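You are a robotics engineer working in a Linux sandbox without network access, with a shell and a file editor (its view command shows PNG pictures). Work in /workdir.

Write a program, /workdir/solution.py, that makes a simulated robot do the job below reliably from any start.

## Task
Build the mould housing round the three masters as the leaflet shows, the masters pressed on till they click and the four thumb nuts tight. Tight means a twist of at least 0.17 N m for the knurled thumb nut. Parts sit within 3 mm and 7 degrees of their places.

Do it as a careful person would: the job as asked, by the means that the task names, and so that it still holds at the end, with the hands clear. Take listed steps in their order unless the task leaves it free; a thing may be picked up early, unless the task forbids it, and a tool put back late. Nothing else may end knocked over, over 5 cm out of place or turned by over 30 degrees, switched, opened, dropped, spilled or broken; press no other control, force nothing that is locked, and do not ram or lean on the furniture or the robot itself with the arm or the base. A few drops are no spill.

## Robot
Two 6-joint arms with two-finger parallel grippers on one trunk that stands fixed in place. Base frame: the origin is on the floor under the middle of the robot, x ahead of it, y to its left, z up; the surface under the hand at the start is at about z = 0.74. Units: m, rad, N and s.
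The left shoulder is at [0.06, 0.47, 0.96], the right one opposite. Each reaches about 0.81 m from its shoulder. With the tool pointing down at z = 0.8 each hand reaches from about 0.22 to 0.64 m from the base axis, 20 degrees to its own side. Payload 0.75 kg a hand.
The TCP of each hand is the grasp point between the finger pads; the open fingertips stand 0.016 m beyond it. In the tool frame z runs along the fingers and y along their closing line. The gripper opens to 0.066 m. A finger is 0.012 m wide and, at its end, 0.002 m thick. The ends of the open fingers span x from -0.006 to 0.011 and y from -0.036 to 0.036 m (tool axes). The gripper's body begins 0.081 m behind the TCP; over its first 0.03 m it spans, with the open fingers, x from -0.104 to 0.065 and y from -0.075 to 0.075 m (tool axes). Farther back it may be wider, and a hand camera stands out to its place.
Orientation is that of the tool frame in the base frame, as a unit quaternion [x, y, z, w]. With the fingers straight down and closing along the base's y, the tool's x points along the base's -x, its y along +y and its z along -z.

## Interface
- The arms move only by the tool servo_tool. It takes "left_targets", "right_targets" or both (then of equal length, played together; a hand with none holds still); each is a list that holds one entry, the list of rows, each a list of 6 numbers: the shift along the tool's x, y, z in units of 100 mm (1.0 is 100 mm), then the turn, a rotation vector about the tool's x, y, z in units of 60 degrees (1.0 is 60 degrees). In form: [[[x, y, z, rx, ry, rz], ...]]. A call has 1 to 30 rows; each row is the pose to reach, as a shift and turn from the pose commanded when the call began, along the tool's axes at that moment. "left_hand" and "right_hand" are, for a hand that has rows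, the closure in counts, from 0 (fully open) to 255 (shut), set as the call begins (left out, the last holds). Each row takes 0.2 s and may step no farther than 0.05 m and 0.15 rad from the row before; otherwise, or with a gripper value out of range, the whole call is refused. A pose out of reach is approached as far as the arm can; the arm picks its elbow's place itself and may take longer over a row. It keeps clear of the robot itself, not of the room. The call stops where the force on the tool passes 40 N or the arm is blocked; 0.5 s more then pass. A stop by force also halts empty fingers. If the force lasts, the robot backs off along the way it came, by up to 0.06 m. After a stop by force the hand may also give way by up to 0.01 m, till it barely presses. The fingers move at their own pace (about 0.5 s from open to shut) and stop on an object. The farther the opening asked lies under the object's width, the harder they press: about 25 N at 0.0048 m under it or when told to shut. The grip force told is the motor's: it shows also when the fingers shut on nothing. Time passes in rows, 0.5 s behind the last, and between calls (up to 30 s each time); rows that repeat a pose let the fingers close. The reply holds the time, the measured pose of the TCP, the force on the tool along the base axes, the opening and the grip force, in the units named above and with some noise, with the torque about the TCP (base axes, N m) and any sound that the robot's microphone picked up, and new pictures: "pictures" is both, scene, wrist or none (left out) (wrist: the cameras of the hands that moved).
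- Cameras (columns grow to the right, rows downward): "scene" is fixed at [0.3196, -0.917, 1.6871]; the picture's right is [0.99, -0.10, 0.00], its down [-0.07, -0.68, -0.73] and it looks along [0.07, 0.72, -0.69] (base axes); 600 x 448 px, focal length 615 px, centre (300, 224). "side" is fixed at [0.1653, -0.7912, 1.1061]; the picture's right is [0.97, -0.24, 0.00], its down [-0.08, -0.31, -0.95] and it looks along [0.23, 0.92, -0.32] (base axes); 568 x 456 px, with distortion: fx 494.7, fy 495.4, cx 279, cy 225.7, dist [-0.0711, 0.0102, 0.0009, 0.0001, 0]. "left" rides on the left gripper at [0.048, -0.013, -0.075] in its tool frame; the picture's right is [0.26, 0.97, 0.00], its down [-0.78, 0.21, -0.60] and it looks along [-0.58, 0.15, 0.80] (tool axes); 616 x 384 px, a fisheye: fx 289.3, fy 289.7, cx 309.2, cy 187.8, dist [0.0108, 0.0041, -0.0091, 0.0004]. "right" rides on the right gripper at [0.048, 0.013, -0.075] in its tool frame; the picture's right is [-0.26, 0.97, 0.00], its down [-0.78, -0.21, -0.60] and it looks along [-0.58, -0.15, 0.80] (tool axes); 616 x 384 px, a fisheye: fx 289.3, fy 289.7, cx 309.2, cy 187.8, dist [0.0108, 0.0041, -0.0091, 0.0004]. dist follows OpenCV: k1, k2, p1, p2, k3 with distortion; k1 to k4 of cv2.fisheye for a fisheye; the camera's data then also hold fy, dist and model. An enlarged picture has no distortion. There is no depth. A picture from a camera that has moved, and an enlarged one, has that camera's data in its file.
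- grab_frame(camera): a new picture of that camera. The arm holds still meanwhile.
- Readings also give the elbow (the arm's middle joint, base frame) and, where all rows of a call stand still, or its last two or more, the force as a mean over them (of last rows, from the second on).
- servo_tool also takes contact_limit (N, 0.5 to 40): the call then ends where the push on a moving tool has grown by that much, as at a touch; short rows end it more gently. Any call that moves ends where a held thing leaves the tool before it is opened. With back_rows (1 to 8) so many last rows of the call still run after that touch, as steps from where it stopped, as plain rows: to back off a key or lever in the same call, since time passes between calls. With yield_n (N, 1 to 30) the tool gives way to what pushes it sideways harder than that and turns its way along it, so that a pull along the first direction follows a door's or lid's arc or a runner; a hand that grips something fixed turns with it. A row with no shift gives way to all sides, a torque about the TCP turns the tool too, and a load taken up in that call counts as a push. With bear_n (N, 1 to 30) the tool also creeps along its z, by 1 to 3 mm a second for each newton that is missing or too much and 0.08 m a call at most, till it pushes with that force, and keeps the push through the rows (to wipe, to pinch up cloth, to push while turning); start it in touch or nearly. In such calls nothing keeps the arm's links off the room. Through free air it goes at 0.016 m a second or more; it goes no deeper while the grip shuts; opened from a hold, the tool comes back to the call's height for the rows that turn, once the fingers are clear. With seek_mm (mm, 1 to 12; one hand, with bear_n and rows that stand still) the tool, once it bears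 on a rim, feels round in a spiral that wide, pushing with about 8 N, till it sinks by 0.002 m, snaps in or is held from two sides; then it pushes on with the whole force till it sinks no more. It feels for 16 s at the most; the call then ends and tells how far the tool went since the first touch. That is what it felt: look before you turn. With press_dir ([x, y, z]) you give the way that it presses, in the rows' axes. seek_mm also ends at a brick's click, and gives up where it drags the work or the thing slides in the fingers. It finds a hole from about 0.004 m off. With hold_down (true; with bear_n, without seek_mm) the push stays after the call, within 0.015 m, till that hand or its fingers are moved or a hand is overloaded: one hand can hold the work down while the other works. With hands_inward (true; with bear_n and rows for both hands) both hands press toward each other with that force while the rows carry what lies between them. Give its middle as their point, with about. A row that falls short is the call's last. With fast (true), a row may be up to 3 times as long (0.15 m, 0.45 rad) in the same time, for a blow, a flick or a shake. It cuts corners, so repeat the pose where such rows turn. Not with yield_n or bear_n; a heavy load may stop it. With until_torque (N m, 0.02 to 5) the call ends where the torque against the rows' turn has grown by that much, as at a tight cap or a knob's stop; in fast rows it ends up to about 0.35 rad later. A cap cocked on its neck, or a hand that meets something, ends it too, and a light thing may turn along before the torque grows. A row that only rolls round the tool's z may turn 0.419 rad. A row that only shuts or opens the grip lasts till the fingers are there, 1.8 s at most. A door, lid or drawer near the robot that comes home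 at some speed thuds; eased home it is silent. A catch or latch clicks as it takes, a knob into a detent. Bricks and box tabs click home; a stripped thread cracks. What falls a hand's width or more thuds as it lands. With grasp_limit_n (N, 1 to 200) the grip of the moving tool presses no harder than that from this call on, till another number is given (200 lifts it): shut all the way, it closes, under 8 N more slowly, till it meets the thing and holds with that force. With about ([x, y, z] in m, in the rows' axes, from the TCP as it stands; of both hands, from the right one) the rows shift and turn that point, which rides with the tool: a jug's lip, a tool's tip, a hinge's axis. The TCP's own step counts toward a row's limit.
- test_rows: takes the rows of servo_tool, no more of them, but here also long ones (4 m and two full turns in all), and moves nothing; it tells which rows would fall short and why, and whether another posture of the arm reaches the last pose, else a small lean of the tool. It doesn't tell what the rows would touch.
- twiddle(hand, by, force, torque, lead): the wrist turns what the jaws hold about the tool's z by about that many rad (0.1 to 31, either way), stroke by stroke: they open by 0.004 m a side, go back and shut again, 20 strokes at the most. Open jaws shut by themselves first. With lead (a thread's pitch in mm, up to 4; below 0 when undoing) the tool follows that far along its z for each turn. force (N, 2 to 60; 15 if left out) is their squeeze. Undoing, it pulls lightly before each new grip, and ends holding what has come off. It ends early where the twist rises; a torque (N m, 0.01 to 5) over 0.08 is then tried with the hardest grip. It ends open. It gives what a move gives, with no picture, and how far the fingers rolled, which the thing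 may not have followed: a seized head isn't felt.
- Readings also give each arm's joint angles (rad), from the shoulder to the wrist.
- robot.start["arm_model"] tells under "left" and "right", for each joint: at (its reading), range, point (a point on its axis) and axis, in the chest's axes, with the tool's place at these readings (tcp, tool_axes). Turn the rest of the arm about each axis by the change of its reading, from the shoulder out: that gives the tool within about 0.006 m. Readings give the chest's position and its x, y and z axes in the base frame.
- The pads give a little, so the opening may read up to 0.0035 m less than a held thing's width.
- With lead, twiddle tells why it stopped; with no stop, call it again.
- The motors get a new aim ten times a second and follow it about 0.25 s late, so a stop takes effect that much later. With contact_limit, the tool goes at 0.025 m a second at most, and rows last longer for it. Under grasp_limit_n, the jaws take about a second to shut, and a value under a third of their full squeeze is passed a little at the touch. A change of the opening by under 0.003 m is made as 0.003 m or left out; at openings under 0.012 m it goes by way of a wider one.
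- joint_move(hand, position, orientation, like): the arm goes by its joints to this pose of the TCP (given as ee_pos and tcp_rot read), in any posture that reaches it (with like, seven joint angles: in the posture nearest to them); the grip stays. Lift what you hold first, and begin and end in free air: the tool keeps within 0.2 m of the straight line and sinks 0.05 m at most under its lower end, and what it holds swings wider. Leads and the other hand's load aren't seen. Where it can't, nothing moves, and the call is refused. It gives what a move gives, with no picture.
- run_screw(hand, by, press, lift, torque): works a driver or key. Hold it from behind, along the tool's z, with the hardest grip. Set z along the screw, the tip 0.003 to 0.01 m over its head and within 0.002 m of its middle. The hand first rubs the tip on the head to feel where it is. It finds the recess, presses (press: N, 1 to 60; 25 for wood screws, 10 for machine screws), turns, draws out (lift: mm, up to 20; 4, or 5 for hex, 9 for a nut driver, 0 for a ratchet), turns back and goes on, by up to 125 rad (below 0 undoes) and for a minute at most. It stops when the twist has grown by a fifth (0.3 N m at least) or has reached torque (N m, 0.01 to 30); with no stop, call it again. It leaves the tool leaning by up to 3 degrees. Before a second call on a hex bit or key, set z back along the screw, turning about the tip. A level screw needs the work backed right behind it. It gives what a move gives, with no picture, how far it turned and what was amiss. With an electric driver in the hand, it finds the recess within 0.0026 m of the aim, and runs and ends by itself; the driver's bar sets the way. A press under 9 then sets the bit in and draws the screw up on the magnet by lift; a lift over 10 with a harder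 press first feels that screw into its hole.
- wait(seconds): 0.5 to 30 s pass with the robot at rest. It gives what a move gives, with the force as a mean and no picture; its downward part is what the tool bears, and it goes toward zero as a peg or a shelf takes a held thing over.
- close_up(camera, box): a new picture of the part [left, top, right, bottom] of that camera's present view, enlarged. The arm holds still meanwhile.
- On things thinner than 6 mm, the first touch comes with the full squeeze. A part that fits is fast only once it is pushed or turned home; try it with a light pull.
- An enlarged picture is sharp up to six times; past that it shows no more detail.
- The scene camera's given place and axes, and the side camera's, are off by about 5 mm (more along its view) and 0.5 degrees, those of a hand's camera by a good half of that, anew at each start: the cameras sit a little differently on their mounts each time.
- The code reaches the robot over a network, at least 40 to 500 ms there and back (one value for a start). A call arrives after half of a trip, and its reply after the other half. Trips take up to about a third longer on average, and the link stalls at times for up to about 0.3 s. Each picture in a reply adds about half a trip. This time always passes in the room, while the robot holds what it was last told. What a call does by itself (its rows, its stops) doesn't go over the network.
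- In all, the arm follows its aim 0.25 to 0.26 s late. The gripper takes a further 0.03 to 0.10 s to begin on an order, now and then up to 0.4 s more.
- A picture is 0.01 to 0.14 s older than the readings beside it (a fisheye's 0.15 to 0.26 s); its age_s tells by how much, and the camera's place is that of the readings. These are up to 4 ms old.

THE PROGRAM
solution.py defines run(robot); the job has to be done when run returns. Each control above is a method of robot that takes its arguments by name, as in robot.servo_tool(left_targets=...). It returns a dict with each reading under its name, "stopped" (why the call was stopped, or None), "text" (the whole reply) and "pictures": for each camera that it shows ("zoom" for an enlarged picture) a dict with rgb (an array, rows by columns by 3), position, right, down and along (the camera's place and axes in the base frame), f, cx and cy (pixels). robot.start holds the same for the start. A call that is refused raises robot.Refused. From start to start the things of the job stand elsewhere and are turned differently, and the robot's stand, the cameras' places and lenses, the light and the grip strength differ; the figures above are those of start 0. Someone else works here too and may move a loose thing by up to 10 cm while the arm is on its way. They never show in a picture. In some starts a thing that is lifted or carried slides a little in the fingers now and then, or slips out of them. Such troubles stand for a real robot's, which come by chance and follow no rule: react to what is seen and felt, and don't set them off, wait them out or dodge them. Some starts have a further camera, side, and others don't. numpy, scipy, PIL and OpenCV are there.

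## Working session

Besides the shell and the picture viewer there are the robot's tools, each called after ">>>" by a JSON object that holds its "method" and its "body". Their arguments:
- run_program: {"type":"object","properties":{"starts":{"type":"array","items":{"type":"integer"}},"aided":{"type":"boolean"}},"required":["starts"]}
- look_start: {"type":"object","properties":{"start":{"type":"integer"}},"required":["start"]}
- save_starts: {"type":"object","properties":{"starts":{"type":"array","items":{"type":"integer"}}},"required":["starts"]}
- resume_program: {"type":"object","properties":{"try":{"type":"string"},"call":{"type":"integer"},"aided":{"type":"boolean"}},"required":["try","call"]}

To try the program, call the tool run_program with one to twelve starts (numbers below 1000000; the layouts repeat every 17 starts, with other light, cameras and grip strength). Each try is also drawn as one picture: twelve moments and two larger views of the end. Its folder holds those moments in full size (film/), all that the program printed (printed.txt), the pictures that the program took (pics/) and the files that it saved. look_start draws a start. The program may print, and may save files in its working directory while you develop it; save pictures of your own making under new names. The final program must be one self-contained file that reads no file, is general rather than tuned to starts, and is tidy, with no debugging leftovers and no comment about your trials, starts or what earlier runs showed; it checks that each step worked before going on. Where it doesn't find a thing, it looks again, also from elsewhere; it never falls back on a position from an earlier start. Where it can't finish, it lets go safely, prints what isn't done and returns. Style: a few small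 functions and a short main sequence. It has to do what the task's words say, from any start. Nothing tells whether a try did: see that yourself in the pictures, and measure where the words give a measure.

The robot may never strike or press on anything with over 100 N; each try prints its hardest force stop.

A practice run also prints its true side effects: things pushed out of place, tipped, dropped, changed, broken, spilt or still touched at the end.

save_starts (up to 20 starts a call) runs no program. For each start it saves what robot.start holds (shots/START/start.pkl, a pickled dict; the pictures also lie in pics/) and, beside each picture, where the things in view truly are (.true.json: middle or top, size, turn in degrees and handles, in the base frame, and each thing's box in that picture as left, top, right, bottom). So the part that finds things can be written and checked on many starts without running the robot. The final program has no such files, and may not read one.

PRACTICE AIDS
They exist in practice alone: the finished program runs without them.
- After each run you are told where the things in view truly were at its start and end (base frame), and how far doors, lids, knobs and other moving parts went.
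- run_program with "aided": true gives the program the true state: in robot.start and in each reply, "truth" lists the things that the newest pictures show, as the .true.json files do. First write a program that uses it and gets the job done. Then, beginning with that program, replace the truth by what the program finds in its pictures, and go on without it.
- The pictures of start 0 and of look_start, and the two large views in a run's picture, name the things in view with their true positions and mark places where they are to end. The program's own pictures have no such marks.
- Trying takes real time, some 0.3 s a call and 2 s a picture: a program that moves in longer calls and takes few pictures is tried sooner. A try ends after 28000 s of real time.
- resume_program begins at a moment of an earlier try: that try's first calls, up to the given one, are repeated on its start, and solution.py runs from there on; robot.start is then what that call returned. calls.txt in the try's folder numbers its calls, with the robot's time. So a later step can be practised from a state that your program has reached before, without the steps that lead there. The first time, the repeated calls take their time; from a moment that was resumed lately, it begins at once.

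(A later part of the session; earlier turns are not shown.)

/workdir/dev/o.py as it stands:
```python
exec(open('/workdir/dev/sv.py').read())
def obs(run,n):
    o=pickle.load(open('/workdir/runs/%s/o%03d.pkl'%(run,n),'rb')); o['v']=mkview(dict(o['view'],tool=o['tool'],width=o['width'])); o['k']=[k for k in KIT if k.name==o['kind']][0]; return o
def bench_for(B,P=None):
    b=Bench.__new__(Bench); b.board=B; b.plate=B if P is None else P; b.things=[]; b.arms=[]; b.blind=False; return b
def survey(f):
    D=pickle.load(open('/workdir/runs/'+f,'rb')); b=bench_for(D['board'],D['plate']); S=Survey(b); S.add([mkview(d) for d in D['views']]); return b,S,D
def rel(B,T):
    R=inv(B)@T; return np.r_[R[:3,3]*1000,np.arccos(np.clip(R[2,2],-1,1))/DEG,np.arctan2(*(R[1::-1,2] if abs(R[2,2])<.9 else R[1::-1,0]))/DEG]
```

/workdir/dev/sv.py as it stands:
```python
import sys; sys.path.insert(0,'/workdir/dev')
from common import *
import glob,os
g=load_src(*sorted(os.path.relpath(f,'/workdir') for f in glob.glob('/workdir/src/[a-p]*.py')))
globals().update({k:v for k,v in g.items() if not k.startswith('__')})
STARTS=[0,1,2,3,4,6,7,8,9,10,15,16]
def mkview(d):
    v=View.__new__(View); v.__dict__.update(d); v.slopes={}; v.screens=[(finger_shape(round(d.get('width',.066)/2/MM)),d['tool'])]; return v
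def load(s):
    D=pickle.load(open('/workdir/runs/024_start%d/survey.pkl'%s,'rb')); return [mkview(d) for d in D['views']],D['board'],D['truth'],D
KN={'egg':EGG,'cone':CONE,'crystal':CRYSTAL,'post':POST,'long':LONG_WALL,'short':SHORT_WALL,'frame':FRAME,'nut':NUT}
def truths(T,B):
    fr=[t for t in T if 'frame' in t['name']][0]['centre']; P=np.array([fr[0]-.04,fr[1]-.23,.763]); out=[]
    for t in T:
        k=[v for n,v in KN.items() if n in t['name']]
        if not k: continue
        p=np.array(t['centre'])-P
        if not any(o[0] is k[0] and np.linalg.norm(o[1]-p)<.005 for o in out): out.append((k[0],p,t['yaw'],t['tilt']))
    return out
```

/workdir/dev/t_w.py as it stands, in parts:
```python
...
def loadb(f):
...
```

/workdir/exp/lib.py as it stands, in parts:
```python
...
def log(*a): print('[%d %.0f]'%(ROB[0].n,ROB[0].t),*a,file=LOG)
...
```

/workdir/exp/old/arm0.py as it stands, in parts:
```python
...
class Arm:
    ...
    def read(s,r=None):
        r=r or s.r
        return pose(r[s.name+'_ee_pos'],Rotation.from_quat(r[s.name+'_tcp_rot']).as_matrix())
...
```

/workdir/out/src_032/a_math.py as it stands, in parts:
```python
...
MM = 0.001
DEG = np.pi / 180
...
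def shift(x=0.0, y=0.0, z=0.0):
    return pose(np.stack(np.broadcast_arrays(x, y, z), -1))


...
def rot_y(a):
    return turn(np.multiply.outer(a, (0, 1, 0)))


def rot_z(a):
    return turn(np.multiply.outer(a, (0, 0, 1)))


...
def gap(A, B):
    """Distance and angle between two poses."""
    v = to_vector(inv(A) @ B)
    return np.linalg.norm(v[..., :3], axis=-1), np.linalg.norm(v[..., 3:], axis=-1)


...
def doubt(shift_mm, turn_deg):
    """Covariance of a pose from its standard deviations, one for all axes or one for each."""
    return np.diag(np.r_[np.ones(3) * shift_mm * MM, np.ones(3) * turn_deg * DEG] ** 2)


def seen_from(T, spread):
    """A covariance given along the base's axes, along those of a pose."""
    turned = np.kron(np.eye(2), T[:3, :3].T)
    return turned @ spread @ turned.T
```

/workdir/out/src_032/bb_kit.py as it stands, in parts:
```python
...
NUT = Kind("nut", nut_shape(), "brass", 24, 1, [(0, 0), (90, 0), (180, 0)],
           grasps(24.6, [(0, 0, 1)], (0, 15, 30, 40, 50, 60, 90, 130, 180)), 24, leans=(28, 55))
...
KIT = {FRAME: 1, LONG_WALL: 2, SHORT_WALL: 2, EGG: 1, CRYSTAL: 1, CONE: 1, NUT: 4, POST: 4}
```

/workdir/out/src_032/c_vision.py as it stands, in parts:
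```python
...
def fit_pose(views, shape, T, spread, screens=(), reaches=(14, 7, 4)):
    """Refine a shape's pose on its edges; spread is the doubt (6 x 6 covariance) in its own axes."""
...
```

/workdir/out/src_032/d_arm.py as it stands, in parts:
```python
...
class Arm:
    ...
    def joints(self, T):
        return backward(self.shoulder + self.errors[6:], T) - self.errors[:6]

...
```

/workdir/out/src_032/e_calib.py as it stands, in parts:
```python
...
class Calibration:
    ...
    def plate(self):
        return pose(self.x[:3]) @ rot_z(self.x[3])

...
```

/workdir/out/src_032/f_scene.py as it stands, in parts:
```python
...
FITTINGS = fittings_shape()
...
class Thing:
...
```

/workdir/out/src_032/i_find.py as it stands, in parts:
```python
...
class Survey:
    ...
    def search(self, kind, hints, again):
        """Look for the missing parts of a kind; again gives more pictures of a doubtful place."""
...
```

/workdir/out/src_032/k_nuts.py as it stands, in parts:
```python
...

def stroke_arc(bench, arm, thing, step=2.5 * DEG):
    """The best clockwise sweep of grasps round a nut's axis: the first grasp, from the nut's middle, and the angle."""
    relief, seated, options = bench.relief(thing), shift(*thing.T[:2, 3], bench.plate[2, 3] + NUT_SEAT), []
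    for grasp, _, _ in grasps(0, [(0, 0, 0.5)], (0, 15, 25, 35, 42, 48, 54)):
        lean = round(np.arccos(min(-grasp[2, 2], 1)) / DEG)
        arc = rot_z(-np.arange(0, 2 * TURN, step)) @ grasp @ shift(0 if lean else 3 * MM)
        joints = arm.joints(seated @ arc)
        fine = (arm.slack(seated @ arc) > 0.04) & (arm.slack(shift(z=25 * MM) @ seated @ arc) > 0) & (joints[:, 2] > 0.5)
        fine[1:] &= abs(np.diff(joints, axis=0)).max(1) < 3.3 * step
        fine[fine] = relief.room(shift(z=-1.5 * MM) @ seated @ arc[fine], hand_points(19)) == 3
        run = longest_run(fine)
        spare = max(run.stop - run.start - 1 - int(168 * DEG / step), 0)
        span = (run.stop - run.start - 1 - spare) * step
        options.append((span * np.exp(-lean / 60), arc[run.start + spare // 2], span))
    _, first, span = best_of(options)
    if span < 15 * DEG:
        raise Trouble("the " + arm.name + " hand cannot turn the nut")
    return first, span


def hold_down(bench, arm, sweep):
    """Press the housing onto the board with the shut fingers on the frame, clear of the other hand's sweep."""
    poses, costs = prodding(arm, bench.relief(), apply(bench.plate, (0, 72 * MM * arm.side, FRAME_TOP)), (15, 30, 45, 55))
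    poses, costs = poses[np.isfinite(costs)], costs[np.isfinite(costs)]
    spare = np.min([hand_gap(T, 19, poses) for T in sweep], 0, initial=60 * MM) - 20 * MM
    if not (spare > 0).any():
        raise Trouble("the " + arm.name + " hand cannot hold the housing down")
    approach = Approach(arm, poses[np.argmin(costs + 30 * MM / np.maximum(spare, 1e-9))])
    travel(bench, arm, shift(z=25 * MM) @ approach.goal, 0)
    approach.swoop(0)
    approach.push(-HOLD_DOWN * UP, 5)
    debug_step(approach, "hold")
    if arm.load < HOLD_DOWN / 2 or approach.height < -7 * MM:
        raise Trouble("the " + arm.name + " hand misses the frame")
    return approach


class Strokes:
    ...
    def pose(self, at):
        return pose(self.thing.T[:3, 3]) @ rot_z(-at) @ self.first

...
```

```bash
cd /workdir; grep -h "STOP" runs/032_start{47,57,61,67}/log.txt | cut -c1-175 | grep -v "left the tool"; awk -F'[][]' '($2>=1492 && $2<=1503)' runs/032_start67/steps.txt | cut -c1-125; awk -F'[][]' '($2>=1170 && $2<=1182)' runs/032_start61/steps.txt | cut -c1-125; cat dev/t_w.py | head -40
```

```text
[1040 1253]    STOP servo_tool stopped in row 7 (left hand): the force on the tool passed its limit at 40 N (the readings are from after the stop); the commanded pose is now t
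[993 1169]    STOP servo_tool stopped in row 2 (left hand): the force on the tool passed its limit at 49 N (the readings are from after the stop); the commanded pose is now th
[1181 1882]    STOP servo_tool stopped in row 3 (right hand): the force on the tool passed its limit at 40 N (the readings are from after the stop); the commanded pose is now 
[1502 2237]    STOP servo_tool stopped in row 7 (left hand): the force on the tool passed its limit at 40 N (the readings are from after the stop); the commanded pose is now t
[1492]     regrip h -0.1 stray 0.42 load 2.1 w 38.1
[1493]    turn 1885 at 65 [ 0.2 -0.2  0.5  0.5  0.1 -0.1] Mv 0.12 w 22.5 ff 23 F [ -8.8 -11.7   3.2] hold 26
[1494]     regrip h -0.2 stray 0.51 load 1.4 w 38.4
[1495]    turn 1928 at 43 [-0.5 -0.3  0.3  0.2  0.2 -0. ] Mv 0.07 w 24.0 ff 23 F [ -8.8 -10.9   2.2] hold 26
[1496]    turn 1950 at 65 [ 0.   0.1  0.5  0.4  0.3 -0.2] Mv -0.08 w 23.7 ff 23 F [-4.2 -7.3  3. ] hold 25
[1498]     regrip h 0.9 stray 0.30 load 3.1 w 37.8
[1499]    turn 1993 at 43 [0.3 0.2 1.2 0.5 0.1 0.1] Mv 0.09 w 22.5 ff 23 F [-7.2 -9.9  2.4] hold 26
[1500]    turn 2015 at 65 [0.8 0.1 1.2 0.6 0.1 0.3] Mv 0.16 w 22.5 ff 23 F [ -9.  -11.8   2.6] hold 26
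[1501]     regrip h 0.1 stray 0.49 load 2.0 w 38.4
[1170] r dz -3.0 h 5.7 miss [-1.4  1.9] rot [ 1.4 -0.4  0.5] load 5.7 w 38.2
[1171] r dz -3.0 h 4.8 miss [-0.1  0.6] rot [ 0.9 -0.9  0.3] load 6.3 w 38.2
[1172] r dz -3.0 h 2.7 miss [0.3 0.5] rot [ 1.  -0.9  0.2] load 6.6 w 38.2
[1173] r dz -1.7 h 2.6 miss [0.5 0.6] rot [ 1.1 -1.   0.1] load 7.4 w 38.2
[1174] r dz -1.6 h -2.7 miss [-0.6 -0.1] rot [ 0.9 -0.8  0.2] load 5.3 w 38.2
[1175]    turn 892 at 52 [-2.3 -1.7 -3.2  0.3  0.7 -0. ] Mv 0.11 w 22.0 ff 33 F [-6.  -7.2  4.3] hold 26
[1176]     regrip h 9.6 stray 1.91 load 7.4 w 36.8
[1177] r dz -3.0 h 10.2 miss [-1.4  1.9] rot [ 1.4 -0.5  0.6] load 7.1 w 36.8
[1178] r dz -3.0 h 8.7 miss [-0.5  2.2] rot [ 1.5 -0.8  0.6] load 6.6 w 36.8
[1179] r dz -3.0 h 1.8 miss [-0.9  1. ] rot [ 1.2 -0.5  0.3] load 7.0 w 36.8
[1180] r dz -1.2 h 1.5 miss [-0.6  1. ] rot [ 1.3 -0.6  0.3] load 7.5 w 36.8
exec(open('/workdir/dev/t_seq.py').read().split("if __name__")[0])
np.set_printoptions(precision=2,suppress=True,linewidth=200)
def loadb(f):
    S=pickle.load(open('/workdir/runs/'+f,'rb')); b=Bench(R); b.blind=False
    x=S['cal'][0]; b.board=pose(x[:3])@rot_z(x[3]); b.plate=S['plate']
    for s,(T,d) in zip(b.slots,S['slots']): s.T,s.done=T,d
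    for n,T,sl in S['things']:
        t=Thing(K[n],T); b.things.append(t)
        if sl is not None: t.slot=b.slots[sl]; b.slots[sl].thing=t
    for a,(e,eye,aim,hold,k) in zip(b.arms,S['arms']): a.errors,a.eye=e,eye; a.reply=dict(a.reply)
    return b
if __name__=='__main__':
    b=loadb('030_start44/state7.pkl'); print(b.board[:3,3],[a.errors*([1/DEG]*6+[1000]*3) for a in b.arms])
    for t in b.things:
        if t.slot is None: print(t.kind.name,rel(b,t.T))
    for t in loose(b,LONG_WALL):
        P=Plan(b,t,b.slots[7]); c=pick_costs(b,P.relief,t); print(rel(b,t.T),'pick',c.min((1,2,3)),'direct',P.direct.min(1),P.first_grasp()[0])
        print(c[1].min((0,1))[:91].reshape(5,13)); print(P.direct[0][:65].reshape(5,13))
```

```bash
cd /workdir; cat > out/x1.py <<'E'
__name__='x'; exec(open('/workdir/dev/t_w.py').read())
import inspect as I
src=open('/workdir/src/k_nuts.py').read()
fn=src[src.index('def stroke_arc'):src.index('def hold_down')]
for run in ['032_start51','032_start47','032_start54','032_start48','032_start53','032_start61','032_start67']:
    b=loadb(run+'/state12.pkl')
    for k in (12,13,14,15):
        s=b.slots[k]; t=Thing(NUT,b.plate@s.T); b.things.append(t); arm=b.arms[int(s.T[1,3]<0)]; out=[]
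        for lim in (.5,.65,.8,.95):
            exec(fn.replace('> 0.5)','> %g)'%lim))
            try:
                first,span=stroke_arc(b,arm,t); P=pose(t.T[:3,3])@rot_z(-np.linspace(0,span,9))@first; q=arm.joints(P)
                out.append('l%d sp%3d sh%.2f el%.2f-%.2f'%(round(np.arccos(min(-first[2,2],1))/DEG),span/DEG,q[:,1].max(),q[:,2].min(),q[:,2].max()))
            except Trouble: out.append('--')
        b.things.pop(); print(run[-2:],k,' | '.join(out))
E
python3 out/x1.py; awk -F'[][]' '($2>=1036 && $2<=1056)' runs/032_start61/steps.txt | cut -c1-125
```

```text
51 12 l25 sp124 sh1.12 el0.49-1.10 | l25 sp112 sh1.03 el0.67-1.10 | l35 sp117 sh1.00 el0.80-1.33 | l35 sp100 sh0.92 el0.95-1.33
51 13 l0 sp167 sh0.96 el0.76-0.77 | l0 sp167 sh0.96 el0.76-0.77 | l15 sp167 sh0.95 el0.80-1.21 | l15 sp135 sh0.87 el0.95-1.21
51 14 l0 sp167 sh0.91 el0.85-0.86 | l0 sp167 sh0.91 el0.85-0.86 | l0 sp167 sh0.91 el0.85-0.86 | l15 sp155 sh0.87 el0.95-1.27
51 15 l0 sp167 sh0.67 el1.31-1.31 | l0 sp167 sh0.67 el1.31-1.31 | l0 sp167 sh0.67 el1.31-1.31 | l0 sp167 sh0.67 el1.31-1.31
47 12 l25 sp124 sh1.11 el0.52-1.10 | l25 sp112 sh1.04 el0.66-1.10 | l35 sp115 sh0.99 el0.82-1.33 | l35 sp100 sh0.92 el0.96-1.33
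47 13 l0 sp167 sh1.02 el0.64-0.65 | l0 sp162 sh1.02 el0.64-0.66 | l15 sp150 sh0.95 el0.80-1.15 | l25 sp137 sh0.89 el0.95-1.39
47 14 l0 sp167 sh0.91 el0.85-0.86 | l0 sp167 sh0.91 el0.85-0.86 | l0 sp167 sh0.91 el0.85-0.86 | l15 sp155 sh0.87 el0.95-1.27
47 15 l0 sp167 sh0.70 el1.26-1.26 | l0 sp167 sh0.70 el1.26-1.26 | l0 sp167 sh0.70 el1.26-1.26 | l0 sp167 sh0.70 el1.26-1.26
54 12 l35 sp102 sh1.14 el0.52-1.10 | l35 sp 94 sh1.08 el0.65-1.10 | l35 sp 80 sh1.00 el0.80-1.10 | l35 sp 57 sh0.92 el0.95-1.10
54 13 l15 sp124 sh1.11 el0.49-0.89 | l25 sp130 sh1.03 el0.67-1.18 | l25 sp115 sh0.97 el0.80-1.18 | l35 sp110 sh0.91 el0.99-1.40
54 14 l15 sp167 sh1.09 el0.51-1.06 | l15 sp147 sh1.02 el0.66-1.06 | l15 sp122 sh0.95 el0.80-1.06 | l25 sp117 sh0.88 el0.97-1.31
54 15 l0 sp167 sh0.81 el1.04-1.05 | l0 sp167 sh0.81 el1.04-1.05 | l0 sp167 sh0.81 el1.04-1.05 | l0 sp167 sh0.81 el1.04-1.05
48 12 l35 sp102 sh1.15 el0.51-1.09 | l35 sp 92 sh1.08 el0.66-1.09 | l42 sp 92 sh1.03 el0.81-1.24 | l42 sp 77 sh0.95 el0.95-1.24
48 13 l0 sp167 sh0.84 el0.99-1.00 | l0 sp167 sh0.84 el0.99-1.00 | l0 sp167 sh0.84 el0.99-1.00 | l0 sp167 sh0.84 el0.99-1.00
48 14 l15 sp150 sh1.10 el0.50-0.99 | l15 sp130 sh1.03 el0.65-0.99 | l25 sp130 sh0.97 el0.80-1.25 | l35 sp124 sh0.93 el0.95-1.46
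48 15 l0 sp167 sh0.58 el1.47-1.47 | l0 sp167 sh0.58 el1.47-1.47 | l0 sp167 sh0.58 el1.47-1.47 | l0 sp167 sh0.58 el1.47-1.47
53 12 l48 sp 52 sh1.20 el0.52-0.82 | l48 sp 40 sh1.13 el0.65-0.82 | l54 sp 14 sh1.09 el0.82-0.98 | --
53 13 l0 sp167 sh0.91 el0.86-0.87 | l0 sp167 sh0.91 el0.86-0.87 | l0 sp167 sh0.91 el0.86-0.87 | l15 sp155 sh0.87 el0.95-1.28
53 14 l35 sp 90 sh1.15 el0.49-1.01 | l42 sp 92 sh1.10 el0.66-1.17 | l42 sp 80 sh1.01 el0.83-1.17 | l42 sp 65 sh0.95 el0.95-1.17
53 15 l0 sp167 sh0.60 el1.43-1.43 | l0 sp167 sh0.60 el1.43-1.43 | l0 sp167 sh0.60 el1.43-1.43 | l0 sp167 sh0.60 el1.43-1.43
61 12 l48 sp 52 sh1.20 el0.51-0.82 | l48 sp 40 sh1.12 el0.66-0.82 | -- | --
61 13 l25 sp107 sh1.12 el0.51-1.00 | l35 sp115 sh1.07 el0.67-1.25 | l35 sp102 sh1.00 el0.81-1.25 | l35 sp 84 sh0.92 el0.96-1.25
61 14 l35 sp 97 sh1.15 el0.50-1.06 | l42 sp100 sh1.10 el0.65-1.22 | l42 sp 87 sh1.02 el0.81-1.22 | l42 sp 72 sh0.95 el0.95-1.22
61 15 l0 sp167 sh0.90 el0.88-0.89 | l0 sp167 sh0.90 el0.88-0.89 | l0 sp167 sh0.90 el0.88-0.89 | l15 sp162 sh0.87 el0.95-1.29
67 12 l48 sp 42 sh1.18 el0.56-0.75 | l48 sp 27 sh1.12 el0.68-0.75 | -- | --
67 13 l25 sp122 sh1.11 el0.53-1.08 | l25 sp110 sh1.04 el0.66-1.08 | l35 sp112 sh0.99 el0.83-1.31 | l35 sp 97 sh0.92 el0.96-1.31
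67 14 l35 sp 92 sh1.15 el0.50-1.01 | l42 sp 92 sh1.08 el0.71-1.18 | l42 sp 82 sh1.02 el0.82-1.18 | l42 sp 67 sh0.95 el0.95-1.18
67 15 l0 sp167 sh0.85 el0.98-0.98 | l0 sp167 sh0.85 el0.98-0.98 | l0 sp167 sh0.85 el0.98-0.98 | l0 sp167 sh0.85 el0.98-0.98
[1044] r dz -4.0 h 5.6 miss [-0.9  0.5] rot [-0.4  0.   0.1] load 2.3 w 37.8
[1045] r dz -4.0 h 0.7 miss [-0.7 -0.3] rot [-0.4  0.   0.1] load 2.4 w 37.8
[1047]     regrip h -1.2 stray 2.91 load 2.8 w 37.8
[1048] r dz 0.0 h 0.6 miss [ 0.8 -2.1] rot [-0.1  0.1  0. ] load 2.3 w 37.8
[1049] r dz 0.0 h 2.7 miss [ 1.5 -1.1] rot [ 0.5 -0.1 -0.1] load 0.8 w 37.8
[1050]    turn 52 at 52 [ 1.4 -0.1  2.9  0.2  0.  -0.1] Mv 0.12 w 22.2 ff 33 F [-10.9 -12.3   3.9] hold 23
[1051]     regrip h -0.4 stray 2.12 load 1.9 w 38.2
[1052] r dz 0.0 h 9.6 miss [2.1 0.9] rot [ 0.3 -0.5 -0. ] load 3.8 w 38.2
[1053] r dz 0.0 h 10.2 miss [0.2 0.8] rot [ 0.2 -0.3  0.4] load 5.7 w 38.2
```

```bash
cd /workdir; cat > out/x1.py <<'E'
exec(open('/workdir/dev/o.py').read())
import glob,re
np.set_printoptions(precision=1,suppress=True,linewidth=200)
K={k.name:k for k in KIT}
res=[]
for d in sorted(glob.glob('/workdir/runs/03[02]_start*')):
    run=d.split('/')[-1]
    for l in open(d+'/log.txt'):
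        m=re.search(r'\] +(\d+) nut  fit \[(.*?)\]',l)
        if not m: continue
        v=[float(x) for x in m.group(2).split()]
        if v[2]>20 or 70<v[3]<110: continue
        o=obs(run,int(m.group(1))); T=o['T']; b=bench_for(o['board'],o['plate'])
        cov=[(K[a].shape,U) for a,U in o['things'] if gap(U,T)[0]<.13]+[(FITTINGS,o['board'])]
        s=[]
        for U in (T,T@rot_y(np.pi)):
            tilt=1.5 if v[3]<4 else 5
            sp=seen_from(U,doubt((3,3,tilt/2),(tilt,tilt,5)))
            f=fit_pose([o['v']],NUT.shape,U,sp,cov,(24,14,7,4))
            if U is not T:
                U2=shift(*(T[:3,2]*4*MM))@U; f2=fit_pose([o['v']],NUT.shape,U2,sp,cov,(24,14,7,4)); s.append(f.support); f=f2
            s.append(f.support)
        res.append((max(s[1:])-s[0],run[-2:],m.group(1),np.round(s,2),v[3]))
res.sort(key=lambda r:-r[0]); print(len(res))
for r in res[:14]: print('%.2f'%r[0],r[1],r[2],list(r[3]),r[4])
print(np.percentile([r[0] for r in res],[5,50,90])*100)
E
time python3 out/x1.py 2>&1 | sed 's/np.float64//g'
```

```text
103
0.00 38 145 [(0.0), (0.0), (0.0)] 0.0
0.00 62 132 [(0.0), (0.0), (0.0)] 0.0
-0.01 43 123 [(0.39), (0.39), (0.35)] 0.5
-0.09 38 148 [(0.27), (0.17), (0.12)] 0.6
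-0.16 53 104 [(0.44), (0.28), (0.28)] 54.5
-0.17 46 131 [(0.57), (0.4), (0.36)] 1.3
-0.19 48 253 [(0.4), (0.15), (0.2)] 0.8
-0.20 36 89 [(0.4), (0.2), (0.2)] 50.9
-0.20 50 1 [(0.44), (0.17), (0.23)] 0.3
-0.20 46 179 [(0.59), (0.37), (0.39)] 0.4
-0.23 46 176 [(0.59), (0.33), (0.36)] 0.4
-0.23 37 101 [(0.4), (0.17), (0.16)] 0.9
-0.23 36 1 [(0.43), (0.16), (0.2)] 0.4
-0.25 67 1 [(0.51), (0.16), (0.26)] 0.5
[-38.5 -34.4 -22.8]
real	0m4.396s
user	0m4.190s
sys	0m0.088s
```

```bash
cd /workdir && ls src && wc -l src/* && cat mk.sh
```

```text
a_math.py
ba_shapes.py
bb_kit.py
c_vision.py
d_arm.py
e_calib.py
f_scene.py
g_bench.py
h_plan.py
i_find.py
j_hands.py
k_nuts.py
m_main.py
   121 src/a_math.py
   132 src/ba_shapes.py
   144 src/bb_kit.py
   212 src/c_vision.py
   183 src/d_arm.py
    98 src/e_calib.py
    91 src/f_scene.py
   159 src/g_bench.py
   203 src/h_plan.py
   160 src/i_find.py
   338 src/j_hands.py
   144 src/k_nuts.py
   170 src/m_main.py
  2155 total
#!/bin/bash
# ./mk.sh ["python statements appended"]
cd /workdir; cat src/[a-p]*.py exp/lib.py > solution.py; echo "$1" >> solution.py; python3 -m py_compile solution.py && echo built
```

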